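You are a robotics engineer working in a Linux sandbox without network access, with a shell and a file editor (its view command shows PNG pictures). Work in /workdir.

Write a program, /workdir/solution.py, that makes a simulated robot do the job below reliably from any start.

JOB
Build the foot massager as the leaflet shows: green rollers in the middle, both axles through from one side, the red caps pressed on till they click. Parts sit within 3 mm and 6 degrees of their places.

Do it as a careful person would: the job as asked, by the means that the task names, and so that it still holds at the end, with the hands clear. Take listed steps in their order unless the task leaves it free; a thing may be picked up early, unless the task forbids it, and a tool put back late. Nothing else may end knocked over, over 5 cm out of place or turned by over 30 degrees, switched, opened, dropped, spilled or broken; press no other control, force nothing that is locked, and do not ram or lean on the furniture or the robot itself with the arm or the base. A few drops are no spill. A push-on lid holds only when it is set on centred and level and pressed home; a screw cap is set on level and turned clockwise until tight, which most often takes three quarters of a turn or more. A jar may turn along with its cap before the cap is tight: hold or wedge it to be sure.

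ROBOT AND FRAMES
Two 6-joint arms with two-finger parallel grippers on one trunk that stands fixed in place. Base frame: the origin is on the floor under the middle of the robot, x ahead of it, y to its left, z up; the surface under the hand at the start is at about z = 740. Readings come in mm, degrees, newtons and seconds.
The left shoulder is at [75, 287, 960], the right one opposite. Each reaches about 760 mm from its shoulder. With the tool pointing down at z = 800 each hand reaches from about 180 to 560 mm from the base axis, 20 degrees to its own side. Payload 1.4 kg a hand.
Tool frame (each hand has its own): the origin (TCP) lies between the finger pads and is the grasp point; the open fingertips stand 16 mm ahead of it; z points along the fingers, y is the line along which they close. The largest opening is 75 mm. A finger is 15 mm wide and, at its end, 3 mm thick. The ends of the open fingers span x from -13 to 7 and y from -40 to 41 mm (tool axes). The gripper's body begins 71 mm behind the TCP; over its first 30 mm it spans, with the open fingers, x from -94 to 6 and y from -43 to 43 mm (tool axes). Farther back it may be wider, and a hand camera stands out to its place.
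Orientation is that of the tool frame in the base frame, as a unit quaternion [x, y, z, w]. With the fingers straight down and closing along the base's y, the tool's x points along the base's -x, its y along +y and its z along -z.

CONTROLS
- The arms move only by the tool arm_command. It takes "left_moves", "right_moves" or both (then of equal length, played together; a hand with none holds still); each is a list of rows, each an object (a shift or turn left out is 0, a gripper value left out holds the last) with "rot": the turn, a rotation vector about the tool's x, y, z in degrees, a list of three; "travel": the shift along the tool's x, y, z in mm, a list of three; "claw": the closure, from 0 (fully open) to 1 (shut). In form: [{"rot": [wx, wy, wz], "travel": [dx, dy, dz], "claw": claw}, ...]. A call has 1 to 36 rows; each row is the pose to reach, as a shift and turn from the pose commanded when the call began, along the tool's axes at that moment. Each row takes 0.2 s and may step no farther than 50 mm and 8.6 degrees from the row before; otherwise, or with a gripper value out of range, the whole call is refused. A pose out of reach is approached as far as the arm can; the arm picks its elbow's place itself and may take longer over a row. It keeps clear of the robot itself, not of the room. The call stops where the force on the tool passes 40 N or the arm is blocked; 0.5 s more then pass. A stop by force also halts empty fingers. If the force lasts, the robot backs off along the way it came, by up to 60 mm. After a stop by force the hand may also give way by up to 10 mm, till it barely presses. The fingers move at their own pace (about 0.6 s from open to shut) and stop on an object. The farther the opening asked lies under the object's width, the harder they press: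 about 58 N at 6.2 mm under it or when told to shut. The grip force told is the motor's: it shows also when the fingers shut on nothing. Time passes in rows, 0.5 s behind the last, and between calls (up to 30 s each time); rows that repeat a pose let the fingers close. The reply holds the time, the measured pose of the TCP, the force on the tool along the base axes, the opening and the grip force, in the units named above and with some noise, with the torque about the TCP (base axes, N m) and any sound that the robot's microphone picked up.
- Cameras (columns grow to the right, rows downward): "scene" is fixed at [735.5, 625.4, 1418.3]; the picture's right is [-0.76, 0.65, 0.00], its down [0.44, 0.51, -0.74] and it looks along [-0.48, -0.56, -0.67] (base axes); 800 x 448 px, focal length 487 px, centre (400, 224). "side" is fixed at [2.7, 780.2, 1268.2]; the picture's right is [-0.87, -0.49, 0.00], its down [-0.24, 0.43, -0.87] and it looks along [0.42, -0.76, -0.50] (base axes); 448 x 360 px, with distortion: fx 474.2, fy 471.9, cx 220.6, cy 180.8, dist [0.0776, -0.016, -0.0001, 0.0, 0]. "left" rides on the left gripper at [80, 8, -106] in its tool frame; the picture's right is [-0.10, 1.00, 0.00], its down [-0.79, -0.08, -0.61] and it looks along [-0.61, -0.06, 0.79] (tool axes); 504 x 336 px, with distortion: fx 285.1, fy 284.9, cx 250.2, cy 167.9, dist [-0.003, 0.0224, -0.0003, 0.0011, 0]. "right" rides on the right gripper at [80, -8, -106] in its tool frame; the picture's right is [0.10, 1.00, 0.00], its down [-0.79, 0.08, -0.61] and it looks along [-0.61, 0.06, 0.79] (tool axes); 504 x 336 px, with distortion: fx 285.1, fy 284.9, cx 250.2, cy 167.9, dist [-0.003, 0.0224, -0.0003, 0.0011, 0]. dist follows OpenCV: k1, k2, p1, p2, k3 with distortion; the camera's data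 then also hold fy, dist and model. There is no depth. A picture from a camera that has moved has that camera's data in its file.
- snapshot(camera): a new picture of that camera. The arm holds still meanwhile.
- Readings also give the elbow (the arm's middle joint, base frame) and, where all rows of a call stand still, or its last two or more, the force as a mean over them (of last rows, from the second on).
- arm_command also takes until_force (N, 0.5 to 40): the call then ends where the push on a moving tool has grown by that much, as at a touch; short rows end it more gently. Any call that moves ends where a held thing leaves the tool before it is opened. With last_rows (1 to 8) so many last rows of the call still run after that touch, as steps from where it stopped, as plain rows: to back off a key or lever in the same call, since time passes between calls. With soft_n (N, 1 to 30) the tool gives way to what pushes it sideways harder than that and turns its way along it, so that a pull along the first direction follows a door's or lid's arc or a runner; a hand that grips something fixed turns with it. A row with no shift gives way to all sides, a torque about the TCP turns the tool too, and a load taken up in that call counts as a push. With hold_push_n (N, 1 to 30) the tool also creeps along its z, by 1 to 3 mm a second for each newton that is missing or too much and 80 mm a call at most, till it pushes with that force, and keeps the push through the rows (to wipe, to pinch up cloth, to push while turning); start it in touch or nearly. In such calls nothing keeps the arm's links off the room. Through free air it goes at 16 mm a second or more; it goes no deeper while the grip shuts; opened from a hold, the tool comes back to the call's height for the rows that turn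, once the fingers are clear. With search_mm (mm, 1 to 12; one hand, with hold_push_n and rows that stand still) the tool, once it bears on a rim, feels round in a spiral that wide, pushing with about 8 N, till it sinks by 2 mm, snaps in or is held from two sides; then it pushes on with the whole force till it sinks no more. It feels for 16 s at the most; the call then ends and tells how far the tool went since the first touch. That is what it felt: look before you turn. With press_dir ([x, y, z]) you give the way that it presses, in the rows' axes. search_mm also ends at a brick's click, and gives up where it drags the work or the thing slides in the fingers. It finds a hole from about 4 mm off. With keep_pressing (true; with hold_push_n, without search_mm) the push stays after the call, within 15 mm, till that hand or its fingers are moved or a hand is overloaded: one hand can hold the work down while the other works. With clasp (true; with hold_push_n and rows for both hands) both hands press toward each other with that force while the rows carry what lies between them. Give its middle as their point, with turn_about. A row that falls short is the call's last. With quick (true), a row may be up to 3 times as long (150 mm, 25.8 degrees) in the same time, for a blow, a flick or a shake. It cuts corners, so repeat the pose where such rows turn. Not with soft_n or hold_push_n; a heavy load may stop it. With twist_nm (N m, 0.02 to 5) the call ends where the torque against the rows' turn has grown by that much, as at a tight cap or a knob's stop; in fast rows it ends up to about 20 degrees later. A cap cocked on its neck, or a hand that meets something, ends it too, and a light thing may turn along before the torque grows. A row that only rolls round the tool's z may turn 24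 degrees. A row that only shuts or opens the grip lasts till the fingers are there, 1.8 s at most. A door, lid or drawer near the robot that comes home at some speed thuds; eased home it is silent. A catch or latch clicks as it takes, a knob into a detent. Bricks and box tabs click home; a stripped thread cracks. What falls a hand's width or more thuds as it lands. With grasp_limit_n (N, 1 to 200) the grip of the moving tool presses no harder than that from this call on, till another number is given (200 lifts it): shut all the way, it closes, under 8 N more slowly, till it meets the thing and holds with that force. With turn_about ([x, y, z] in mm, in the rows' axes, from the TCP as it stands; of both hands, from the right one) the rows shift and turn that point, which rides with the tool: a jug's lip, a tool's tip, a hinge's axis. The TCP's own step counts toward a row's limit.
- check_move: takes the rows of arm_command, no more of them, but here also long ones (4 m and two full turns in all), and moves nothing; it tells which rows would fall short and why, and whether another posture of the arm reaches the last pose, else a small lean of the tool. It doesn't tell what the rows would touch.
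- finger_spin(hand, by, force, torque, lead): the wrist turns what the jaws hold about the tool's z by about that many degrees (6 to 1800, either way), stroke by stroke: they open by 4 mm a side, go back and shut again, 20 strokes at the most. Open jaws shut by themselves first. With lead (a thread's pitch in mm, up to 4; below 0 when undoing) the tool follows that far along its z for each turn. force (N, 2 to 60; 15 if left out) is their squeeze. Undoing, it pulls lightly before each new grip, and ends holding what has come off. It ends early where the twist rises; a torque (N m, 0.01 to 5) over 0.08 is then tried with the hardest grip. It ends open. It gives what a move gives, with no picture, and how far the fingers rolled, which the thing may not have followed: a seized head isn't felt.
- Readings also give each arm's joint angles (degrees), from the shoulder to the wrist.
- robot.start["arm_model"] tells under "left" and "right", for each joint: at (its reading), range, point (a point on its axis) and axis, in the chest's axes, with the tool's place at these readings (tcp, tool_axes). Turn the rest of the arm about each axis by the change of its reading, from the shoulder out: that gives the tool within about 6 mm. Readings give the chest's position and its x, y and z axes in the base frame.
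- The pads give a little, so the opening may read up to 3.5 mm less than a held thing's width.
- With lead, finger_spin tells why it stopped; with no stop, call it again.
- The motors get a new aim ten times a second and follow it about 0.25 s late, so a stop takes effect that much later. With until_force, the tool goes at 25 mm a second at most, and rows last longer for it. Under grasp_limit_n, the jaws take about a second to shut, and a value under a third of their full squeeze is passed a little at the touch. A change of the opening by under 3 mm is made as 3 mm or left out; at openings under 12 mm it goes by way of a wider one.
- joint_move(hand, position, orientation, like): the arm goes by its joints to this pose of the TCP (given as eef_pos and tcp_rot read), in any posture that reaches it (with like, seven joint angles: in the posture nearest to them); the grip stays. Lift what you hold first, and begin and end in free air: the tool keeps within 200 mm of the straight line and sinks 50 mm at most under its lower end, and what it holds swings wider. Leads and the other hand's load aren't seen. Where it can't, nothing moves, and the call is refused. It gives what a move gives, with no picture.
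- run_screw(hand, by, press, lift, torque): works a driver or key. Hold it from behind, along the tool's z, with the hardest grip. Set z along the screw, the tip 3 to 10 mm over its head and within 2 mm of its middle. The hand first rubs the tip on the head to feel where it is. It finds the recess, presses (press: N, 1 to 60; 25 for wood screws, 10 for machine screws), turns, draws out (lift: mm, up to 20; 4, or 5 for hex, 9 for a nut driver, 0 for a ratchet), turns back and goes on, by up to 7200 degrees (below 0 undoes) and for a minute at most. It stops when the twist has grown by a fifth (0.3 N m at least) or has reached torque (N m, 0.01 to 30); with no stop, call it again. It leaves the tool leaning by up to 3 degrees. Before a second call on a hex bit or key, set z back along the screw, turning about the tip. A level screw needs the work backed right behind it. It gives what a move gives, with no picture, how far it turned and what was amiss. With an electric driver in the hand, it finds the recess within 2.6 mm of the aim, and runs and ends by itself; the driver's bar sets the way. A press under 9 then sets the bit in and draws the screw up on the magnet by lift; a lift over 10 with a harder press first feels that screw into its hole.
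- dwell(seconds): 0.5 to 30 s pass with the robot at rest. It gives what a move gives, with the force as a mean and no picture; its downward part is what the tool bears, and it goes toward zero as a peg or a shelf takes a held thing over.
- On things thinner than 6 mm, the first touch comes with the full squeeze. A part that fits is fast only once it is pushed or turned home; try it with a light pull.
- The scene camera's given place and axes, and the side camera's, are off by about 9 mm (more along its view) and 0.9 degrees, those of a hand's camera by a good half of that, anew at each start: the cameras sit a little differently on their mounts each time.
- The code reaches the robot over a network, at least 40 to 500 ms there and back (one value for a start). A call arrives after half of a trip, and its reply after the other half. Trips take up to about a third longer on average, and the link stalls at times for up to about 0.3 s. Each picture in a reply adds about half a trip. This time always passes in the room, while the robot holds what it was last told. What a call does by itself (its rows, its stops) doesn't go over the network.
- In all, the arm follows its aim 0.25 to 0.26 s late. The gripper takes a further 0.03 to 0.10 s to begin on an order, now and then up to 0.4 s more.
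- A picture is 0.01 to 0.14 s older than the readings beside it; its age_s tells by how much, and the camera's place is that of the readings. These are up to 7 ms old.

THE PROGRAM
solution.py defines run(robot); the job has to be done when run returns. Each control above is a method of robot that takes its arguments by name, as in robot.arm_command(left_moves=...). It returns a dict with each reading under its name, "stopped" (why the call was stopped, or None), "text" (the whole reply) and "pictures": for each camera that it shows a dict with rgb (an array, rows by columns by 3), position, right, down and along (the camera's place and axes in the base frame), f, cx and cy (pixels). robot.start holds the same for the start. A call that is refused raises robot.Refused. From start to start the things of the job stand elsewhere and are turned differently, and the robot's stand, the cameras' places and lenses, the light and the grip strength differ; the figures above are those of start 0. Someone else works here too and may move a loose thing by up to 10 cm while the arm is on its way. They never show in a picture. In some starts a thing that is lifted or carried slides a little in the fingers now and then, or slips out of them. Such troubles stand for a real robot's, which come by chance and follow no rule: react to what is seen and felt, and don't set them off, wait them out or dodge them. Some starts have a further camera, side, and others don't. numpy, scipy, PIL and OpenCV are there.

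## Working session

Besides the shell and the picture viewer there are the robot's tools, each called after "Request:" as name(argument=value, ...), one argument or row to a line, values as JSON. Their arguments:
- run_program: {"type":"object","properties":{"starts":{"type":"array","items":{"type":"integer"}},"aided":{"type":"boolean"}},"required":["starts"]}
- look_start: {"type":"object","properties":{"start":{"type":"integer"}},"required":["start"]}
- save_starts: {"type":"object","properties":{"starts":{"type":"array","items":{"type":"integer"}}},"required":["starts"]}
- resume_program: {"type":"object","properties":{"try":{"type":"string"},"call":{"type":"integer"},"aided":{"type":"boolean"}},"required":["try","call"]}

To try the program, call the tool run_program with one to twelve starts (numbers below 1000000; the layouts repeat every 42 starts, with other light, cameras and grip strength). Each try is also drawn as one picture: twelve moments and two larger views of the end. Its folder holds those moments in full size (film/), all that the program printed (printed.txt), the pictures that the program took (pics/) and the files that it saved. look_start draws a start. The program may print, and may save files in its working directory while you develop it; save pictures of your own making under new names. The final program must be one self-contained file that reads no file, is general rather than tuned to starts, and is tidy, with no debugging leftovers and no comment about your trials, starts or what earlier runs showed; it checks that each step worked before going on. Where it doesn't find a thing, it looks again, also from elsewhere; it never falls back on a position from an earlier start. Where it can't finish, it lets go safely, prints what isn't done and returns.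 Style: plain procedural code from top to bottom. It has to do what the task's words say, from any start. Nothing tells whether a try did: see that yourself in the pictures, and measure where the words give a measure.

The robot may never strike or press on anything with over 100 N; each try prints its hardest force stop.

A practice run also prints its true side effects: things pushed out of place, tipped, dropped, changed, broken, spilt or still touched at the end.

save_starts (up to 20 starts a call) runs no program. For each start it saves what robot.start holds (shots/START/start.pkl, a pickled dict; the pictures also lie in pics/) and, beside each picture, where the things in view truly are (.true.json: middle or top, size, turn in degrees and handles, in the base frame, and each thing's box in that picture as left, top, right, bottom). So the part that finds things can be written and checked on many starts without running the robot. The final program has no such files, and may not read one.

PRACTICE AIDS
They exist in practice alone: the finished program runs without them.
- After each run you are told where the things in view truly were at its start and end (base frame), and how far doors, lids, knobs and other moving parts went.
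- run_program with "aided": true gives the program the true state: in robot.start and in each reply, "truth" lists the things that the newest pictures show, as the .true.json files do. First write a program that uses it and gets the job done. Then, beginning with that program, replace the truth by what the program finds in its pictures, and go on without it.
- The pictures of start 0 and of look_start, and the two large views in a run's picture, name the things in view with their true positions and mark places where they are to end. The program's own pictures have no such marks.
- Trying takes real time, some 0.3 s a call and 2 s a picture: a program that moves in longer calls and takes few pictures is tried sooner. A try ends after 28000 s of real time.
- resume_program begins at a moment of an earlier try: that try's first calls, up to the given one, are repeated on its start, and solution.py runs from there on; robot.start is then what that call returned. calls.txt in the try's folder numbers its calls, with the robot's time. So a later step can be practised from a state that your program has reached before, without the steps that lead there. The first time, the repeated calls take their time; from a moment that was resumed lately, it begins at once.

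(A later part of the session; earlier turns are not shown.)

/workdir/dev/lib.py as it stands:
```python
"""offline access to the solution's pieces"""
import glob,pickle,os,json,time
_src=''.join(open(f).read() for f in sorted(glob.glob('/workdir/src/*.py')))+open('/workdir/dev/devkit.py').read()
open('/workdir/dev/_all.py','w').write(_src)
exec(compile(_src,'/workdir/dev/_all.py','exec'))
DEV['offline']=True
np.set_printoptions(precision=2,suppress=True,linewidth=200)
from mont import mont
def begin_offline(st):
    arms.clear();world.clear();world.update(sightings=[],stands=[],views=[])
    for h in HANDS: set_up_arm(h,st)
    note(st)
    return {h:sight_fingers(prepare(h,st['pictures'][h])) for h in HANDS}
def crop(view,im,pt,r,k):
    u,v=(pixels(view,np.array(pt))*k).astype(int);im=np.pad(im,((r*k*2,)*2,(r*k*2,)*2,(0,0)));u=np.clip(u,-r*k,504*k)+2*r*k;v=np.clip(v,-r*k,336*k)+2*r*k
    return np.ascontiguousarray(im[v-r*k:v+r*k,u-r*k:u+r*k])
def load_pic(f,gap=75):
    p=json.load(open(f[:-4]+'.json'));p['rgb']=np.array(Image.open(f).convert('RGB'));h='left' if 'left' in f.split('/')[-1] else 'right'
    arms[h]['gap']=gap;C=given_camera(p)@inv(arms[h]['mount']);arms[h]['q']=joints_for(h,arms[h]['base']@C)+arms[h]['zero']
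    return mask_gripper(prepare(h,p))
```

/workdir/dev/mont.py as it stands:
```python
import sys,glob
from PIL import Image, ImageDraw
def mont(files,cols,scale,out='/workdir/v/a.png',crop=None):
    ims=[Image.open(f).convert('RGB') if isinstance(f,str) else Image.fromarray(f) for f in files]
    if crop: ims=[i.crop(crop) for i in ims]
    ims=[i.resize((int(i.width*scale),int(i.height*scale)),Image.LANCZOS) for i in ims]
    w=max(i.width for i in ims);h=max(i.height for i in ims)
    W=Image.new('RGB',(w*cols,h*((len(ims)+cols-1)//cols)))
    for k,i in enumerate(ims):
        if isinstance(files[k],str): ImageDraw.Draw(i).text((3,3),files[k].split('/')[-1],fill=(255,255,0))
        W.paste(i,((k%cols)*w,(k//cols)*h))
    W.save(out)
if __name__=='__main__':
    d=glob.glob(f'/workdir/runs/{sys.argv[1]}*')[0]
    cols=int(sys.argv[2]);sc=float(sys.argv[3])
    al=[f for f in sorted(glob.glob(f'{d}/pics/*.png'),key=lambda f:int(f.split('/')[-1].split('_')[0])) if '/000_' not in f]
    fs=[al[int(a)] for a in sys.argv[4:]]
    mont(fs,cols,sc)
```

```bash
cd /workdir; ls; wc -l src/*.py dev/main.py dev/devkit.py dev/lib.py; cat src/a_geom.py src/b_shapes.py
```

```text
build.py
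dev
lg
pics
runs
shots
solution.py
src
start0
tab.py
v
  211 src/a_geom.py
   79 src/b_shapes.py
  234 src/c_vision.py
   71 src/d_calibration.py
  243 src/e_motion.py
  155 src/f_survey.py
  112 src/g_parts.py
  182 src/h_frame.py
  132 src/i_handling.py
  104 src/j_steps.py
   45 dev/main.py
   58 dev/devkit.py
   20 dev/lib.py
 1646 total
"""Assemble the foot massager with two soft arms, guided by the hand cameras.

Lengths are in mm and angles in degrees. Poses are 4x4 matrices in the base frame, and
every part has its axis along its own x.
"""
import itertools

import cv2
import numpy as np
from numpy.linalg import inv, norm
from scipy import ndimage
from scipy.spatial import ConvexHull
from scipy.spatial.transform import Rotation

HANDS = ("left", "right")
SIDE = {"left": 1, "right": -1}
OTHER = {"left": "right", "right": "left"}
JOINTS = [0, 1, 3, 4, 5, 6]
RAD = np.pi / 180

arms = {}       # per hand: model, readings, commanded pose and calibration
world = {}      # the robot and what is known of the table and the things on it


class Mishap(Exception):
    """A step went wrong."""


# ---------------------------------------------------------------- poses

def pose(rotation=np.eye(3), position=(0, 0, 0)):
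    m = np.eye(4)
    m[:3, :3] = rotation
    m[:3, 3] = position
    return m


def shift(x=0.0, y=0.0, z=0.0):
    return pose(position=(x, y, z))


def turn(x=0.0, y=0.0, z=0.0):
    return pose(cv2.Rodrigues(np.array([x, y, z], float) * RAD)[0])


def to_pose(step):
    """Pose from a shift and a rotation vector."""
    return pose(turn(*step[3:])[:3, :3], step[:3])


def to_step(m):
    return np.r_[m[:3, 3], Rotation.from_matrix(m[:3, :3]).as_rotvec(degrees=True)]


def apply(m, points):
    return np.asarray(points, float) @ m[:3, :3].T + m[:3, 3]


def flat(x, y, z, yaw):
    return shift(x, y, z) @ turn(z=yaw)


def yaw_of(m):
    return np.arctan2(m[1, 0], m[0, 0]) / RAD


def wrap(angle, period=360):
    return (angle + period / 2) % period - period / 2


def between(a, b, share):
    step = to_step(inv(a) @ b)
    return a @ to_pose(step * share)


def gap_between(a, b):
    """Distance and angle from one pose to another."""
    step = to_step(inv(a) @ b)
    return norm(step[:3]), norm(step[3:])


def level(m):
    """The pose turned about its own x until its y is horizontal and its z points up."""
    across = np.cross((0, 0, 1), m[:3, 0])
    if norm(across) < 0.1:
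        return m
    across /= norm(across)
    return pose(np.column_stack([m[:3, 0], across, np.cross(m[:3, 0], across)]), m[:3, 3])


def downward(heading=0.0, pitch=0.0, lean=0.0):
    """Fingers down, camera looking along heading; pitch tips the fingers that way."""
    return turn(z=heading) @ turn(x=lean) @ turn(y=-pitch) @ turn(y=180)


# ---------------------------------------------------------------- kinematics

BACKLASH = 0.16     # of the first joint, either way


def cross_matrix(v):
    return np.array([[0, -v[2], v[1]], [v[2], 0, -v[0]], [-v[1], v[0], 0]])


def set_up_arm(hand, start):
    model = start["arm_model"][hand]
    chest = np.array(start["chest position"], float)
    axes = np.array(model["axis"], float)[JOINTS]
    axes /= norm(axes, axis=1, keepdims=True)
    points = np.array(model["point"], float)[JOINTS] + chest
    twists = np.zeros((6, 4, 4))
    for twist, axis, point in zip(twists, axes, points):
        twist[:3, :3] = cross_matrix(axis)
        twist[:3, 3] = np.cross(point, axis)
    home = pose(Rotation.from_matrix(np.array(model["tool_axes"]).T).as_matrix(),
                np.array(model["tcp"]) + chest)
    arms[hand] = dict(axes=axes, points=points, twists=twists, squares=twists @ twists, home=home,
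                      at=np.array(model["at"], float)[JOINTS],
                      limits=np.array(model["range"], float)[JOINTS],
                      mount=inv(home) @ given_camera(start["pictures"][hand]), command=home,
                      zero=np.zeros(6), mount_error=np.zeros(6), base_error=np.zeros(6), base=np.eye(4),
                      droop=np.zeros(6), play=np.zeros(6), claw=0.0, held=None, parked=False)
    arms[hand].update(q=arms[hand]["at"].copy(), aim=arms[hand]["at"].copy())


def given_camera(picture):
    axes = np.array([picture["right"], picture["down"], picture["along"]], float).T
    return pose(Rotation.from_matrix(axes).as_matrix(), picture["position"])


def chain(hand, q, base=np.eye(4)):
    """Tool pose at the joint angles q, with each joint's axis and a point on it."""
    arm = arms[hand]
    angle = ((q - arm["at"]) * RAD)[:, None, None]
    links = np.eye(4) + np.sin(angle) * arm["twists"] + (1 - np.cos(angle)) * arm["squares"]
    links[0] = base @ links[0]
    for i in range(1, 6):
        links[i] = links[i - 1] @ links[i]
    axes = np.einsum("nij,nj->ni", links[:, :3, :3], arm["axes"])
    points = np.einsum("nij,nj->ni", links[:, :3, :3], arm["points"]) + links[:, :3, 3]
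    return links[5] @ arm["home"], axes, points


def forward(hand, q):
    return chain(hand, q)[0]


def jacobian(axes, points, at):
    """Shift of the point `at` and turn, per degree of each joint."""
    return np.vstack([np.cross(axes, at - points).T * RAD, axes.T])


def inverse(hand, goal, seed):
    """Joint angles near seed that give the pose, or None."""
    q = np.array(seed, float)
    for _ in range(25):
        now, axes, points = chain(hand, q)
        error = np.r_[goal[:3, 3] - now[:3, 3],
                      cv2.Rodrigues(goal[:3, :3] @ now[:3, :3].T)[0].ravel() / RAD]
        if abs(error).max() < 0.01:
            return q
        step = np.linalg.lstsq(jacobian(axes, points, now[:3, 3]), error, rcond=1e-5)[0]
        q += step / max(1, abs(step).max() / 25)
    return None


def joints_for(hand, goal, seed=None):
    """Joint readings at which the tool truly has this pose, or None if out of reach."""
    arm = arms[hand]
    goal = inv(arm["base"]) @ goal
    if seed is None:
        way = goal[:3, 3] - arm["points"][0]
        swing = np.arctan2(way[1], way[0]) / RAD
        heading = np.arctan2(-goal[0, 1], goal[1, 1]) / RAD
        seed = np.array([swing * arm["axes"][0, 2], 35, 90, 55, 90,
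                         wrap(heading - swing) * np.sign(arm["axes"][5, 2])])
    q = inverse(hand, goal, seed + arm["zero"])
    if q is None or joint_room(hand, q - arm["zero"]) < 2.5:
        return None
    return q - arm["zero"]


def joint_room(hand, q):
    """Degrees to the nearest joint stop or to a stretched elbow."""
    limits = arms[hand]["limits"]
    return min((q - limits[:, 0]).min(), (limits[:, 1] - q).min(), q[2] - 40)


def tool(hand, q=None):
    """Where the tool truly is."""
    arm = arms[hand]
    return arm["base"] @ forward(hand, (arm["q"] if q is None else q) + arm["zero"])


def mount(hand):
    return arms[hand]["mount"] @ to_pose(arms[hand]["mount_error"])


def note(reply):
    """Keep the readings of a reply."""
    for hand in HANDS:
        arm = arms[hand]
        q = np.array(reply[hand + "_joint angles"], float)[JOINTS]
        now, axes, points = chain(hand, q)
        q += np.linalg.pinv(jacobian(axes, points, now[:3, 3])[:3]) @ (reply[hand + "_eef_pos"] - now[:3, 3])
        arm["play"][0] = np.clip(arm["q"][0] - q[0], -BACKLASH, BACKLASH)
        arm["q"] = q + arm["play"]
        arm["gap"] = reply[hand + "_finger_gap"]
    return reply


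# ---------------------------------------------------------------- shapes

DARK, TABLE, GREY, WOOD, BROWN, RED, GREEN = range(7)

TABLE_Z = 740.0
CHEEK_IN, CHEEK_OUT, CHEEK_TOP = 62.0, 76.0, 54.0    # the frame, from its middle on the table
ROW, BORE = 33.0, 36.0                               # the axle holes, sideways and upward
ROLLER_RADIUS, ROLLER_LENGTH = 22.0, 39.0
KNOB = 11.0                                          # radius of a cap and of an axle's head
CAP_LENGTH = 21.0
HEAD_LENGTH, SHAFT_LENGTH = 20.0, 168.0              # an axle's origin is under its head


def solid(points):
    """A convex body as its corners and its face planes."""
    hull = ConvexHull(np.array(points, float))
    return hull.points[hull.vertices], np.unique(hull.equations.round(4), axis=0)


def box(xs, ys, zs):
    return solid(list(itertools.product(xs, ys, zs)))


def lathe(*profile):
    """A convex body turned about x from pairs of x and radius."""
    angles = np.arange(0, 360, 15) * RAD
    return solid([(x, r * np.cos(a), r * np.sin(a)) for x, r in profile for a in angles])


def cheek(side):
    profile = ((68.6, 3.0), (68.6, 39.8), (65.1, 47.9), (55.7, 52.7))
    ball = [1.3 * np.array(way) / norm(way) for way in itertools.product((-1, 0, 1), repeat=3) if any(way)]
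    return solid([np.array([side * x, s * y, z]) + way for x in (CHEEK_IN + 1.3, CHEEK_OUT - 1.3)
                  for y, z in profile for s in (1, -1) for way in ball])


def make_shape(solids, inside, outside, rough):
    """Convex bodies with the colours within and around them and the scatter of their edges in pixels."""
    return dict(solids=solids, inside=inside, outside=outside, rough=rough)


FLOOR = box((-CHEEK_IN, CHEEK_IN), (-68.2, 68.2), (3.8, 7.4))
SLATS = solid([(x, s * y, z) for x in (-CHEEK_IN, CHEEK_IN) for s in (1, -1) for y, z in ((52, 21.4), (55, 17))])
FRAME = make_shape([cheek(1), cheek(-1), FLOOR, SLATS], [WOOD], [TABLE], 0.4)
CHEEKS = dict(FRAME, solids=FRAME["solids"][:2])

FINGER_WAIST = [(5.4, 7.5, -11.5), (5.4, 1.2, -11.5), (-42.2, 1.7, -24.5)]
FINGER = [solid(FINGER_WAIST + [(-7.0, -0.2, 14.2), (4.2, 0.3, 16.5), (5.2, 2.7, 16.0)]),
          solid(FINGER_WAIST + [(5.7, 22.2, -47.3), (7, 24, -67), (5.5, 2.5, -67), (-80, 4, -67)])]
PALM = make_shape([box((-94, 7), (-62, 62), (-130, -63))], [], [], 0)

SHAPES = {
    "brown": make_shape([lathe((-19.4, 19), (-16, 20.6), (16, 20.6), (19.4, 19))],
                        [BROWN], [TABLE, GREY, WOOD, RED, GREEN], 1.2),
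    "green": make_shape([lathe((-19.4, 20.4), (19.4, 20.4))], [GREEN], [TABLE, GREY, WOOD, BROWN, RED], 1.0),
    "cap": make_shape([lathe((-10.2, 8.2), (-7.7, 10.7), (10.2, 10.7))], [RED], [TABLE, GREY, WOOD, BROWN, GREEN], 0.5),
    "axle": make_shape([lathe((-HEAD_LENGTH, 8.2), (-17.5, 10.7), (0, 10.7)),
                        lathe((0, 3.9), (SHAFT_LENGTH - 7, 3.7), (SHAFT_LENGTH, 1.3))],
                       [GREY, DARK], [TABLE, WOOD, BROWN, RED, GREEN], 0.5)}


def fingers(gap):
    """Both fingers at an opening, in the tool's frame."""
    solids = [solid((corners + [0, gap / 2, 0]) * [1, s, 1]) for corners, _ in FINGER for s in (1, -1)]
    return make_shape(solids, [GREY, DARK], [TABLE, WOOD, BROWN, RED, GREEN], 0.4)


def hand_points(gap):
    """Points on the fingers, the palm and the camera, in the tool's frame."""
    points = []
    for z in (16, 12, 6, 0, -7, -14, -22, -32, -44, -56):
        slant = np.interp(z, [-67, -24.5, 14.2, 16], [-80, -42, -7, -3])
        thick = np.interp(z, [-67, -47, -11.5, 16], [24, 22, 7.5, 3])
        points += [(x, s * (gap / 2 + y), z) for x in np.linspace(slant, 5.5, 5) for y in (0, thick) for s in (1, -1)]
    points += itertools.product((-94, -44, 7), (-62, 0, 62), (-63, -130))
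    points += itertools.product((65, 108), (-32, 32), (-135, -90))
    return np.array(points, float)
```

```bash
cd /workdir; cat src/c_vision.py src/d_calibration.py
```

```text
# ---------------------------------------------------------------- pictures

def prepare(hand, given):
    """Balance a picture on the blue of the table and sort its pixels by colour."""
    arm = arms[hand]
    rgb = np.asarray(given["rgb"], np.float32)
    smooth = cv2.GaussianBlur(rgb, (0, 0), 0.9) + 2
    red, blue = np.log(smooth[..., 0] / smooth[..., 1]), np.log(smooth[..., 2] / smooth[..., 1])
    lit = smooth[..., 1] > 45
    if "cast" in arm:
        table = lit & (np.hypot(red - arm["cast"][0], blue - arm["cast"][1]) < 0.08)
    else:
        table = lit & (blue - red > np.percentile((blue - red)[lit], 96) - 0.1)
    if "cast" not in arm or table.mean() > 0.15:
        found = np.array([np.median(red[table]), np.median(blue[table]), np.median(smooth[..., 1][table])])
        arm["cast"] = 0.7 * arm.get("cast", found) + 0.3 * found
    red_cast, blue_cast = arm["cast"][0] + 0.19, arm["cast"][1] - 0.18
    red, blue = red - red_cast, blue - blue_cast
    label = np.full(red.shape, GREY, np.uint8)
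    label[(blue - red > 0.2) & (blue > 0.05)] = TABLE
    label[(red - blue > 0.3) & (red > 0.05)] = WOOD
    label[(red > 0.12 - 0.52 * blue) & (red > 0.24) & (blue < -0.05)] = BROWN
    label[red > 0.58 - 0.25 * blue] = RED
    label[(red < -0.16) & (blue < -0.22)] = GREEN
    label[smooth.max(axis=2) < 18] = DARK
    q = inverse(hand, given_camera(given) @ inv(arm["mount"]), arm["q"])
    return aim(dict(hand=hand, label=label, q=arm["q"] if q is None else q + arm["play"],
                    fingers=fingers(arm["gap"]),
                    rgb=rgb * np.exp([-red_cast, 0, -blue_cast]).astype(np.float32),
                    light=smooth[..., 1] / np.float32(arm["cast"][2]),
                    focus=np.array([given["f"], given.get("fy", given["f"])]),
                    centre=np.array([given["cx"], given["cy"]]), dist=np.array(given.get("dist", np.zeros(5)))))


def aim(view):
    """Work out from the present calibration where a picture was taken."""
    view["tool"] = tool(view["hand"], view["q"])
    view["camera"] = view["tool"] @ mount(view["hand"])
    view["eye"] = inv(view["camera"])
    return view


def mask_gripper(view):
    """Mark the hand's own fingers, whose glossy faces mirror the table."""
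    own = area(view, view["tool"], view["fingers"]) | area(view, view["tool"], PALM)
    view["label"][(cv2.erode(own, np.ones((3, 3), np.uint8)) > 0) & (view["label"] == TABLE)] = GREY
    view["gripper"] = cv2.dilate(own, np.ones((9, 9), np.uint8)) > 0
    return view


def snap(hand):
    return mask_gripper(prepare(hand, world["robot"].snapshot(camera=hand)["pictures"][hand]))


def pixels(view, points):
    points = apply(view["eye"], points)
    depth = np.maximum(points[..., 2], 5.0)
    x, y = points[..., 0] / depth, points[..., 1] / depth
    k1, k2, p1, p2, k3 = view["dist"]
    r = np.minimum(x * x + y * y, 1.5)
    scale = 1 + r * (k1 + r * (k2 + r * k3))
    return np.stack([x * scale + 2 * p1 * x * y + p2 * (r + 2 * x * x),
                     y * scale + p1 * (r + 2 * y * y) + 2 * p2 * x * y], -1) * view["focus"] + view["centre"]


def lookup(image, uv, outside=0):
    """Values of an image at the nearest pixels."""
    column, row = np.round(uv[..., 0]).astype(int), np.round(uv[..., 1]).astype(int)
    inside = (column >= 0) & (column < image.shape[1]) & (row >= 0) & (row < image.shape[0])
    return np.where(inside, image[row * inside, column * inside], outside)


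def area(view, place, shape):
    """The pixels that a shape covers."""
    covered = np.zeros(view["label"].shape, np.uint8)
    for corners, _ in shape["solids"]:
        uv = np.round(np.clip(pixels(view, apply(place, corners)), -9999, 9999)).astype(np.int32)
        cv2.fillConvexPoly(covered, cv2.convexHull(uv), 1)
    return covered


def hidden(view, points, blockers):
    """Which points lie behind one of the posed shapes."""
    behind = np.zeros(len(points), bool)
    for place, shape in blockers:
        origin = apply(inv(place), view["camera"][:3, 3])
        rays = apply(inv(place), points) - origin
        for _, planes in shape["solids"]:
            rate = rays @ planes[:, :3].T + 1e-9
            crossing = (1.2 - planes[:, :3] @ origin - planes[:, 3]) / rate
            behind |= np.where(rate < 0, crossing, 0).max(1) < np.where(rate > 0, crossing, 1).min(1)
    return behind


# ---------------------------------------------------------------- fitting outlines

NUDGES = np.array([to_pose(0.01 * row) for row in np.vstack([np.zeros(6), np.eye(6)])])
VIEW_ERROR = np.diag(np.square([0.7, 0.7, 0.7, 0.15, 0.15, 0.15]))


def outline(view, place, shape, blockers=()):
    """The visible points of a shape's outline, in its own frame, with their normals in the picture."""
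    hulls = []
    for corners, _ in shape["solids"]:
        uv = pixels(view, apply(place, corners))
        order = cv2.convexHull(uv.astype(np.float32), returnPoints=False)[:, 0]
        edge = np.roll(uv[order], -1, 0) - uv[order]
        length = np.maximum(norm(edge, axis=1), 1e-6)
        hulls.append((corners[order], uv[order], length, edge[:, ::-1] * [1, -1] / length[:, None]))
    points, normals = [], []
    for i, (corners, _, length, normal) in enumerate(hulls):
        ends = np.cumsum(length)
        along = np.arange(0, ends[-1], max(3.0, ends[-1] / 400))
        k = np.searchsorted(ends, along)
        share = ((ends[k] - along) / length[k])[:, None]
        point = corners[k] * share + np.roll(corners, -1, 0)[k] * (1 - share)
        beyond = pixels(view, apply(place, point)) + 2 * normal[k]
        keep = np.ones(len(k), bool)
        for j, (_, uv, _, out) in enumerate(hulls):
            if j != i:
                keep &= (beyond @ out.T - (uv * out).sum(1)).max(1) > 1
        points.append(point[keep])
        normals.append(normal[k][keep])
    points, normals = np.concatenate(points), np.concatenate(normals)
    placed = apply(place, points)
    keep = ~hidden(view, placed, blockers) & (lookup(view["light"], pixels(view, placed)) > 0)
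    return points[keep], normals[keep]


def find_edges(view, uv, normals, shape, reach):
    """Along each normal, the offset of the nearest change from an inside to an outside colour."""
    steps = np.arange(-reach - 4, reach + 4.1, 0.5)
    lines = (uv[:, None] + steps[:, None] * normals[:, None]).astype(np.float32)
    label = lookup(view["label"], lines, 255)
    count = len(steps) - 16
    within, without = np.isin(label, shape["inside"]), np.isin(label, shape["outside"])
    votes = np.minimum(sum(within[:, i:i + count].astype(int) for i in range(1, 6)),
                       sum(without[:, i:i + count].astype(int) for i in range(11, 16)))
    sharp = sum(within[:, i:i + count].astype(int) + without[:, 16 - i:16 - i + count] for i in range(1, 8))
    score = np.where(votes >= 4, sharp - 4 * abs(steps[8:-8]) / reach, -9)
    best = score.argmax(1)
    rows = np.arange(len(uv))
    colour = cv2.remap(view["rgb"], lines[..., 0], lines[..., 1], cv2.INTER_LINEAR)
    window = colour[rows[:, None], best[:, None] + np.arange(2, 15)]
    window = window - 0.85 * window.mean(2, keepdims=True)
    first, last = window[:, :2].mean(1, keepdims=True), window[:, -2:].mean(1, keepdims=True)
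    share = ((window - last) * (first - last)).sum(2) / (((first - last) ** 2).sum(2) + 1e-6)
    offset = steps[best + 3] - 0.25 + 0.5 * np.clip(share[:, 1:-1], -0.2, 1.2).sum(1)
    return np.where(score[rows, best] > -9, offset, np.nan)


def clearance(points, bodies):
    """Roughly the least distance from these points to the posed shapes."""
    least = 50.0
    for place, shape in bodies:
        local = apply(inv(place), points)
        for corners, planes in shape["solids"]:
            near = local[((local > corners.min(0) - least) & (local < corners.max(0) + least)).all(1)]
            least = (near @ planes[:, :3].T + planes[:, 3]).max(1).min(initial=max(least, 0))
            if least <= 0:
                return 0.0
    return least


def gripper_of(view):
    return [(view["tool"], view["fingers"]), (view["tool"], PALM)]


def fit(view, place, shape, spread, reaches, blockers=None):
    """Move a shape until its outline lies on the picture's edges.

    spread says how far it may move along and about its own axes, reaches how many pixels away
    edges are sought in each round. Gives the pose, the number of outline points that lie on an
    edge, their share beside those that the colours contradict and the pose's information matrix.
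    """
    blockers = gripper_of(view) if blockers is None else blockers
    prior, stiff = place, np.diag(1 / np.square(spread))
    for reach in reaches:
        points, normals = outline(view, place, shape, blockers)
        uv = pixels(view, apply(place, points))
        offset = find_edges(view, uv, normals, shape, reach) if len(points) else np.array([])
        seen = ~np.isnan(offset)
        wrong = (np.isin(lookup(view["label"], uv - 3 * normals), shape["outside"])
                 | np.isin(lookup(view["label"], uv + 4 * normals), shape["inside"]))
        if seen.sum() < 6:
            return dict(place=prior, agree=0, share=0.0, information=np.zeros((6, 6)))
        points, normals = points[seen], normals[seen]
        target = (uv[seen] * normals).sum(1) + offset[seen]
        scale = max(shape["rough"], reach / 5)
        for _ in range(4):
            nudged = place @ NUDGES
            now = (pixels(view, points @ nudged[:, :3, :3].transpose(0, 2, 1) + nudged[:, None, :3, 3]) * normals).sum(2)
            slope, error = (now[1:] - now[0]) / 0.01, target - now[0]
            weight = 1 / (1 + (error / scale) ** 2) / (2.5 * scale) ** 2
            information = (slope * weight) @ slope.T
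            pull = slope @ (error * weight) - stiff @ to_step(inv(prior) @ place)
            place = place @ to_pose(np.linalg.solve(information + stiff, pull))
    near = abs(error) < 2 * scale
    wrong[seen] = ~near
    return dict(place=place, agree=near.sum(), share=near.sum() / (near.sum() + wrong.sum()), information=information)


def fuse(place, spread, fits):
    """Join fits that began at the same pose, allowing for an error in each camera's place."""
    stiff = np.diag(1 / np.square(spread))
    total, pull = stiff.copy(), np.zeros(6)
    for found in fits:
        soften = inv(np.eye(6) + found["information"] @ VIEW_ERROR)
        total += soften @ found["information"]
        pull += soften @ (found["information"] + stiff) @ to_step(inv(place) @ found["place"])
    return place @ to_pose(np.linalg.solve(total, pull))


def slide(view, place, shape, reach):
    """Shift a shape, at its height, to where it covers its own colour best. Also gives a score."""
    body = area(view, place, shape)
    if body.sum() < 20:
        return place, -np.inf
    rim = cv2.dilate(body, np.ones((11, 11), np.uint8)) - body
    x, y, width, height = cv2.boundingRect(body + rim)
    own = (np.isin(view["label"], shape["inside"]) & ~view["gripper"]).astype(np.float32)
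    foreign = (np.isin(view["label"], shape["outside"]) & ~view["gripper"]).astype(np.float32)
    score = 0
    for image, stencil in ((0.5 * own - foreign, body), (0.5 * (foreign - own), rim)):
        image = np.pad(image, reach)[y:y + height + 2 * reach, x:x + width + 2 * reach]
        score = score + cv2.matchTemplate(image, stencil[y:y + height, x:x + width].astype(np.float32), cv2.TM_CCORR)
    row, column = np.unravel_index(score.argmax(), score.shape)
    ray = apply(view["eye"], place[:3, 3])
    ray[:2] += (np.array([column, row]) - reach) / view["focus"] * ray[2]
    ray = view["camera"][:3, :3] @ ray
    origin = view["camera"][:3, 3]
    return pose(place[:3, :3], origin + ray * (place[2, 3] - origin[2]) / ray[2]), score.max() / body.sum()


# ---------------------------------------------------------------- calibration

ZERO_SPREAD = np.array([1.0, 1.0, 1.0, 3.0, 3.0, 3.0])
MOUNT_SPREAD = np.array([3.5, 3.5, 6.5, 0.35, 0.35, 0.35])
BASE_SPREAD = np.array([7.0, 7.0, 3.0, 0.4, 0.5, 0.01])


def sight_fingers(view):
    """Find from the fingers' outline how the camera sits on its hand."""
    arm = arms[view["hand"]]
    found = fit(view, view["tool"], view["fingers"], [5, 5, 5, 0.5, 0.5, 0.5], [30, 20, 12, 8, 5, 3, 3, 2],
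                [(view["tool"] @ shift(z=11), PALM)])
    if found["agree"] >= 60:
        arm["mount_error"] = to_step(inv(arm["mount"]) @ inv(found["place"]) @ view["camera"])
        world["sightings"].append(dict(view=view, stand=None, seen=view["eye"] @ found["place"],
                                       information=found["information"]))
    return mask_gripper(aim(view))


def sight_frame(view, found):
    """Keep a fit of the frame for the calibration."""
    soften = inv(np.eye(6) + found["information"] @ VIEW_ERROR)
    world["sightings"].append(dict(view=view, stand=len(world["stands"]) - 1, seen=view["eye"] @ found["place"],
                                   information=soften @ found["information"]))


def on_table(x, y, yaw):
    return flat(x, y, TABLE_Z, yaw)


def calibrate():
    """Solve for each arm's joint zeros, camera mount and base, and for the places where the frame stood."""
    stands = world["stands"]
    keys = ("zero", "mount_error", "base_error")
    spread = np.r_[np.tile(np.r_[ZERO_SPREAD, MOUNT_SPREAD, BASE_SPREAD], 2), np.full(3 * len(stands), 1e3)]
    for _ in range(4):
        total = np.diag(spread ** -2.0)
        pull = -np.concatenate([arms[hand][key] for hand in HANDS for key in keys] + [np.zeros(3)] * len(stands))
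        pull /= spread ** 2
        for sighting in world["sightings"]:
            view, stand = sighting["view"], sighting["stand"]
            arm, first = arms[view["hand"]], 18 * HANDS.index(view["hand"])
            now, axes, points = chain(view["hand"], view["q"] + arm["zero"], arm["base"])
            camera = now @ mount(view["hand"])
            seen = camera @ sighting["seen"]
            slope = np.zeros((6, len(spread)))
            slope[:3, first + 6:first + 9] = camera[:3, :3]
            slope[:, first + 9:first + 12] = jacobian(camera[:3, :3].T, camera[:3, 3], seen[:3, 3])
            if stand is not None:
                slope[:, first:first + 6] = jacobian(axes, points, seen[:3, 3])
                slope[:3, first + 12:first + 15] = np.eye(3)
                slope[:, first + 15:first + 18] = jacobian(np.eye(3), points[0], seen[:3, 3])
                slope[[0, 1, 5], 36 + 3 * stand + np.arange(3)] = -1
            slope = np.kron(np.eye(2), seen[:3, :3].T) @ slope
            error = to_step(inv(seen) @ (now if stand is None else on_table(*stands[stand])))
            sighting["misfit"] = error @ sighting["information"] @ error
            weight = sighting["information"] / (1 + sighting["misfit"] / 40)
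            total += slope.T @ weight @ slope
            pull += slope.T @ weight @ error
        step = np.linalg.solve(total, pull)
        for arm, parts in zip(map(arms.get, HANDS), step[:36].reshape(2, 3, 6)):
            for key, part in zip(keys, parts):
                arm[key] += part
            arm["base"] = shift(*arm["points"][0]) @ to_pose(arm["base_error"]) @ shift(*-arm["points"][0])
        for stand, part in zip(stands, step[36:].reshape(-1, 3)):
            stand += part
    for view in world["views"]:
        aim(view)
    world["frame"] = on_table(*stands[-1])
```

```bash
cd /workdir; cat src/e_motion.py src/f_survey.py
```

```text
# ---------------------------------------------------------------- moving

FRICTION = np.array([0.43, 0.7, 0.5, 0.35, 0.38, 0.38])     # degrees by which a joint trails its command
STIFFNESS = np.array([1.3, 1.25, 1.25, 0.3, 0.3, 0.3])      # N m for each further degree
CLEAR_HEIGHT = TABLE_Z + 72                                 # above everything but the leaflet


def command(aims, hold=0):
    """Play commanded joint angles, given per hand in lists of one length. False if cut short."""
    tracks = {hand: [arms[hand]["command"]] for hand in aims}
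    for angles in zip(*aims.values()):
        legs = {hand: (tracks[hand][-1], forward(hand, q)) for hand, q in zip(aims, angles)}
        count = int(max(max(np.divide(gap_between(*leg), (45, 7))) for leg in legs.values())) + 1
        for hand, leg in legs.items():
            tracks[hand] += [between(*leg, (i + 1) / count) for i in range(count)]
    tracks = {hand: track[1:] + track[-1:] * hold for hand, track in tracks.items()}
    while any(tracks.values()):
        steps = {hand: [to_step(inv(arms[hand]["command"]) @ goal) for goal in track[:36]]
                 for hand, track in tracks.items()}
        count = min(len(list(itertools.takewhile(lambda step: norm(step[3:]) < 120, each))) for each in steps.values())
        moves = {hand + "_moves": [dict(travel=step[:3].tolist(), rot=step[3:].tolist(), claw=arms[hand]["claw"])
                                   for step in each[:count]] for hand, each in steps.items()}
        reply = note(world["robot"].arm_command(**moves))
        world["heard"] += reply["text"]
        halted = reply["stopped"] or "out of reach" in reply["text"]
        if halted: say("HALT", reply["stopped"], [l for l in reply["text"].split("\n") if "reach" in l])  #D
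        for hand in aims:
            arm = arms[hand]
            arm["aim"] = arm["q"] + arm["droop"] if halted else aims[hand][-1]
            arm["command"] = forward(hand, arm["aim"]) if halted else tracks[hand][count - 1]
            tracks[hand] = tracks[hand][count:]
        if halted:
            return False
    return True


def led(hand, path):
    """Commands for a path of joint angles, each joint led by its friction."""
    arm = arms[hand]
    aims, way, passed = [], np.zeros(6), arm["q"].copy()
    for q in path:
        moving = abs(q - passed) > 0.08
        way[moving] = np.sign(q - passed)[moving]
        passed[moving] = q[moving]
        aims.append(q + arm["droop"] + FRICTION * way)
    return aims, way


def follow(hand, path, touching=False):
    """Go along a path of joint angles, and learn from a free move how far each joint droops."""
    arm = arms[hand]
    aims, way = led(hand, path)
    before = arm["q"]
    done = command({hand: aims}, hold=1)
    if done and not touching:
        short = path[-1] - arm["q"]
        arm["droop"] += 0.3 * np.clip(short, -1.5, 1.5) * (abs(arm["q"] - before) > 1)
    trace(hand, path, aims, way, before, touching)  #D
    return done


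def eased(count):
    share = np.arange(1, count + 1) / count
    return share * share * (3 - 2 * share)


def line(hand, q, goal, pace):
    """Joint angles along a straight line from q to a pose, about pace mm apart."""
    start = tool(hand, q)
    path = []
    for share in eased(int(max(np.divide(gap_between(start, goal), (pace, 4.5)))) + 2):
        q = joints_for(hand, between(start, goal, share), q)
        if q is None:
            raise Mishap("a place is out of reach")
        path.append(q)
    return path


def move(hand, goal, pace=10, touching=False):
    return follow(hand, line(hand, arms[hand]["q"], goal, pace), touching)


def focus(points=((0, 0, 0),), loose=(0, 0, 0)):
    """Weights that turn a step of the tool into errors in mm: of these points, but little along `loose`."""
    slack = (np.eye(3) - 0.75 * np.outer(loose, loose)) / np.sqrt(len(points))
    rows = [slack @ np.hstack([np.eye(3), -cross_matrix(point) * RAD]) for point in points]
    return np.vstack(rows + [0.4 * np.eye(6)[3:]])


def miss(hand, goal, weights=focus()):
    return norm(weights @ to_step(inv(tool(hand)) @ goal))


def nudged(hand, goal, weights=focus()):
    """The command for a pose close by.

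    A joint that goes on keeps the lead that it has needed so far. The elbow moves in jerks, so the
    other joints make small corrections without it.
    """
    arm = arms[hand]
    step = line(hand, arm["q"], goal, 50)[-1] - arm["q"]
    if abs(step[2]) < 0.5:
        now, axes, points = chain(hand, arm["q"] + arm["zero"])
        effect = weights @ np.kron(np.eye(2), now[:3, :3].T) @ jacobian(axes, points, now[:3, 3])
        step = np.insert(np.linalg.lstsq(np.delete(effect, 2, 1), effect @ step, rcond=None)[0], 2, 0)
    way = np.sign(step) * (abs(step) > 0.04)
    lead = arm["aim"] - arm["droop"] - arm["q"]
    lead = np.where(way == 0, np.clip(lead, -0.3 * FRICTION, 0.3 * FRICTION),
                    way * np.clip(way * lead, 0.7 * FRICTION, 1.3 * FRICTION + 0.1))
    return arm["q"] + step + arm["droop"] + lead


def nudge(hand, goal, weights=focus()):
    before = arms[hand]["q"]  #D
    done = command({hand: [nudged(hand, goal, weights)]}, hold=1)
    trace(hand, [joints_for(hand, goal, before)], [arms[hand]["aim"]], np.zeros(6), before, None)  #D
    return done


def settle(hand, goal, tolerance=1.0, weights=focus(), tries=8):
    """Correct what friction has left of a move, and tell whether the hand has come near enough."""
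    errors = [miss(hand, goal, weights)]  #D
    for _ in range(tries):
        if miss(hand, goal, weights) < tolerance or not nudge(hand, goal, weights):
            break
        errors += [miss(hand, goal, weights)]  #D
    say("   settle", hand, np.array(errors))  #D
    return miss(hand, goal, weights) < tolerance


def creep(hand, goal, step=8, lag=4, weights=focus()):
    """Go straight to a pose in short, corrected steps. False if something holds the hand up by lag mm."""
    start = tool(hand)
    count = int(gap_between(start, goal)[0] / step) + 1
    for i in range(count):
        place = between(start, goal, (i + 1) / count)
        if not nudge(hand, place, weights) or not settle(hand, place, lag, weights, 2):
            say("creep held up", i, count, tool(hand)[:3, 3] - place[:3, 3])  #D
            return False
    return True


def set_gap(hand, gap):
    arm = arms[hand]
    arm["claw"] = float(1 - gap / 75)
    note(world["robot"].arm_command(**{hand + "_moves": [dict(claw=arm["claw"])]}))


def swept(hand, gap=75):
    """Points on the hand and on what it holds, in the tool's frame."""
    held = arms[hand]["held"]
    if held is None:
        return hand_points(gap)
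    return np.vstack([hand_points(gap)] + [apply(held["grip"], corners[::3]) for corners, _ in held["shape"]["solids"]])


def aloft(points, height=CLEAR_HEIGHT):
    return points[:, 2].min() >= height and clear_of_leaflet(points)


def apart(hand, q):
    """Whether the arms keep clear of each other with this one at the joint angles q."""
    clouds = []
    for each, angles in ((hand, q), (OTHER[hand], arms[OTHER[hand]]["q"])):
        now, _, joints = chain(each, angles + arms[each]["zero"], arms[each]["base"])
        bones = np.linspace(joints[2:5], [joints[3], joints[4], apply(now, (0, 0, -100))], 6).reshape(-1, 3)
        points = apply(now, hand_points(75))
        clouds.append(np.vstack([np.insert(bones, 3, 35, axis=1), np.insert(points, 3, 0, axis=1)]))
    first, second = clouds[0][:, None], clouds[1]
    return (norm(first[..., :3] - second[:, :3], axis=2) - first[..., 3] - second[:, 3]).min() > 25


def raised(hand, place):
    """The pose above this one at which the hand is clear of the things on the table."""
    return shift(z=max(0.0, CLEAR_HEIGHT + 6 - apply(place, swept(hand))[:, 2].min())) @ place


def swing(hand, start, end):
    """Joint angles from start to end, the shoulder drawn back on the way as far as needed, or None."""
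    points = swept(hand)
    shares = eased(int(max(abs(end - start).max() / 5, gap_between(tool(hand, start), tool(hand, end))[0] / 30)) + 2)
    floor = min(CLEAR_HEIGHT, *(apply(tool(hand, q), points)[:, 2].min() for q in (start, end))) - 6
    for back in range(0, 41, 5):
        path = [start + (end - start) * share - np.eye(6)[1] * back * np.sin(np.pi * share) for share in shares]
        if all(aloft(apply(tool(hand, q), points), floor) and apart(hand, q) for q in path[1:-1]):
            return path
    return None


def route(hand, goal):
    """Joint angles that lead up, across and down to a pose, or None."""
    path = [arms[hand]["q"]]
    up, over = raised(hand, tool(hand)), raised(hand, goal)
    if gap_between(up, tool(hand))[0] > 8:
        path += line(hand, path[-1], up, 15)
    end = joints_for(hand, over)
    across = swing(hand, path[-1], end) if end is not None and apart(hand, end) else None
    if across is None:
        return None
    return path[1:] + across + (line(hand, end, goal, 12) if over[2, 3] > goal[2, 3] else [])


def travel(hand, goal):
    path = route(hand, goal)
    if path is None:
        raise Mishap("there is no free way for the " + hand + " hand")
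    arms[hand]["parked"] = False
    if not follow(hand, path):
        raise Mishap("the " + hand + " hand was stopped on its way")


def park(hand):
    if not arms[hand]["parked"]:
        travel(hand, shift(270, SIDE[hand] * 330, 920) @ downward())
        arms[hand]["parked"] = True


def bearing(hand, point):
    """The direction from a hand's shoulder to a point."""
    way = np.asarray(point)[:2] - arms[hand]["points"][0, :2]
    return np.arctan2(way[1], way[0]) / RAD


DETOURS = sorted(itertools.product((0, 20, -20, 45, -45), (0, 12, -12, 24, -24, 36), (0, 15, -15, 30, -30), (1, 0.85)),
                 key=lambda d: np.square([d[0] / 15, d[1] / 12, d[2] / 12, (1 - d[3]) * 10]).sum())


def look(hand, target, heading, tilt, distance, off_axis=25):
    """A picture of a point, seen at tilt from above toward heading or as nearly so as the arm can.

    The point is seen off_axis degrees from the fingers' direction; under 35 they cannot hide it.
    """
    ray = np.array([-np.sin(off_axis * RAD), 0, np.cos(off_axis * RAD)])
    points = swept(hand)
    for swerve, tip, lean, scale in DETOURS:
        place = (shift(*target) @ downward(heading + swerve, tilt + tip - off_axis, lean)
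                 @ shift(*-(mount(hand)[:3, 3] + ray * distance * scale)))
        if aloft(apply(place, points)) and route(hand, place):
            travel(hand, place)
            return snap(hand)
    return None


# ---------------------------------------------------------------- the frame's place

def fit_frame(view, place):
    found = fit(view, place, FRAME, [20, 20, 20, 4, 4, 4], [10, 8, 6, 4, 3, 2, 2])
    level = found["place"][2, 2] > np.cos(10 * RAD) and abs(found["place"][2, 3] - TABLE_Z) < 35
    found["score"] = found["agree"] * found["share"] if level and found["agree"] > 45 and found["share"] > 0.68 else 0
    return found


def spot_frame(view):
    """The best fit of the frame anywhere in a picture."""
    wood = seen_from_above(view, TABLE_Z + 30) == WOOD
    density = cv2.blur(wood.astype(np.float32), (27, 27))
    guesses = []
    for x, y in peaks(density, 0.35, 70)[:5]:
        tried = [slide(view, on_table(x, y, yaw), FRAME, 35) for yaw in range(0, 180, 12)]
        guesses += sorted(tried, key=lambda each: -each[1])[:3]
    fits = [fit_frame(view, place) for place, _ in sorted(guesses, key=lambda each: -each[1])[:7]]
    return max(fits, key=lambda found: found["score"], default=dict(score=0))


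def add_stand(place):
    world["stands"].append(np.array([place[0, 3], place[1, 3], yaw_of(place)]))
    world["frame"] = on_table(*world["stands"][-1])


def take_in_frame(view):
    """Find the frame in a picture, where it was or anywhere else, and calibrate with it.

    The picture's camera is then put where it saw the frame from, for measuring what lies near that.
    """
    expected = world["frame"]
    found = fit_frame(view, expected)
    if found["score"] < 100:
        found = max(found, fit_frame(view, slide(view, expected, FRAME, 50)[0]), key=lambda each: each["score"])
    if not found["score"]:
        found = spot_frame(view)
    if not found["score"]:
        say("frame not in view"); show(view, [(expected, FRAME)], "noframe")  #D
        return False
    if (inv(expected) @ found["place"])[0, 0] < 0:
        flip = np.diag([-1, -1, 1, -1, -1, 1])
        found.update(place=found["place"] @ turn(z=180), information=flip @ found["information"] @ flip)
    trained = sum(sighting["view"]["hand"] == view["hand"] for sighting in world["sightings"]) > 4
    distance, angle = gap_between(expected, found["place"])
    say("frame seen", view["hand"], found["agree"], found["share"], to_step(inv(expected) @ found["place"]))  #D
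    if distance > (9 if trained else 60) or angle > (3 if trained else 12):
        add_stand(found["place"])
    sight_frame(view, found)
    calibrate()
    anchor(view, fit(aim(view), world["frame"], FRAME, [2, 2, 1.5, 0.4, 0.4, 0.5], [6, 4, 3, 2])["place"])
    return True


def anchor(view, seen):
    """Move a picture's camera so that the frame, seen at this pose, comes to its known place."""
    for key in ("tool", "camera"):
        view[key] = world["frame"] @ inv(seen) @ view[key]
    view["eye"] = inv(view["camera"])


def study_frame(hand, count):
    """Look at the frame from all round, which calibrates the arm near it."""
    park(OTHER[hand])
    for i, swerve in enumerate(np.linspace(-95, 95, count)):
        middle = apply(world["frame"], (0, 0, 25))
        view = look(hand, middle, bearing(hand, middle) + swerve, (15, 42)[i % 2], (310, 280)[i % 2])
        if view:
            world["views"].append(view)
            take_in_frame(view)


# ---------------------------------------------------------------- a map of the table

CELL = 4.0
MAP_CORNER = np.array([100.0, -600.0])
GRID = np.stack(np.meshgrid(np.arange(100, 860, CELL), np.arange(-600, 700, CELL), indexing="ij"), -1)
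UNSEEN = 255


def on_map(layer, points, outside=0):
    return lookup(layer, ((np.asarray(points)[..., :2] - MAP_CORNER) / CELL)[..., ::-1], outside)


def seen_from_above(view, height):
    """The picture's colours laid on the map, as if everything were at this height."""
    points = np.dstack([GRID, np.full(GRID.shape[:2], height)])
    label = lookup(np.where(view["gripper"], UNSEEN, view["label"]), pixels(view, points), UNSEEN)
    return np.where(norm(points - view["camera"][:3, 3], axis=2) < 560, label, UNSEEN)


def peaks(layer, least, apart):
    """The places of a map's highest values, the best first."""
    layer, found = layer.copy(), []
    while layer.max() > least and len(found) < 12:
        found.append(GRID[np.unravel_index(layer.argmax(), layer.shape)])
        layer[norm(GRID - found[-1], axis=2) < apart] = least
    return found


def distance_to(cells):
    return ndimage.distance_transform_edt(~cells) * CELL - CELL / 2


def map_table(doubt):
    """Maps of the distance to the bare table's end, to the tray and rack, and to the leaflet."""
    labels = []
    for view in world["views"]:
        frame = cv2.dilate(area(view, world["frame"], FRAME), np.ones((9, 9), np.uint8)) > 0
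        labels.append(seen_from_above(dict(view, gripper=view["gripper"] | frame), TABLE_Z))
    labels = np.array(labels)
    seen = (labels != UNSEEN).sum(0)
    bare = (labels == TABLE).sum(0) > seen / 4
    bare |= (seen == 0) & (norm(GRID - world["frame"][:2, 3], axis=2) < 140)
    bare = ndimage.binary_opening(bare, np.ones((3, 3)))
    paper = cv2.blur(np.isin(labels, (GREY, DARK)).sum(0) / np.maximum(seen, 1) * ~bare, (13, 13)) > 0.5
    paper = ndimage.binary_dilation(paper & (np.cumsum(bare, 0) > 15), iterations=3) & ~bare
    behind = np.cumsum(paper, 0) > 0
    wooden = np.isin(labels, (WOOD, BROWN, RED, GREEN)).sum(0) > seen / 2
    world["room"] = distance_to(~bare | behind)
    world["stock"] = distance_to(ndimage.binary_opening(wooden & ~bare & ~behind, np.ones((2, 2))))
    world["leaflet"] = distance_to(behind) - doubt


def clear_of_leaflet(points):
    """The leaflet leans away from the robot, so there is more room higher up."""
    if "leaflet" not in world:
        return True
    height = points[:, 2:] - TABLE_Z
    room = on_map(world["leaflet"], points - height * [0.4, 0, 0], 99)
    return bool(((room > 10) | (height[:, 0] > 285)).all())


def survey(hand):
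    """Pictures of this hand's half of the table."""
    park(OTHER[hand])
    side = SIDE[hand]
    spots = [(290, 340, 22, 0), (290, 90, 22, 0), (440, 90, 24, 0), (440, 330, 24, 0),
             (590, 330, 40, 0), (590, 90, 40, 0)]
    views = [look(hand, (x, side * y + 50, TABLE_Z), heading, tilt, 350) for x, y, tilt, heading in spots]
    views = [view for view in views if view]
    world["views"] += views
    return views


def find_frame(views):
    found, view = max(((spot_frame(view), view) for view in views), key=lambda each: each[0]["score"])
    say("spotted", found["score"], found.get("place", np.eye(4))[:3, 3])  #D
    if found["score"]:
        add_stand(found["place"])
        sight_frame(view, found)
        calibrate()
    return found["score"] > 0
```

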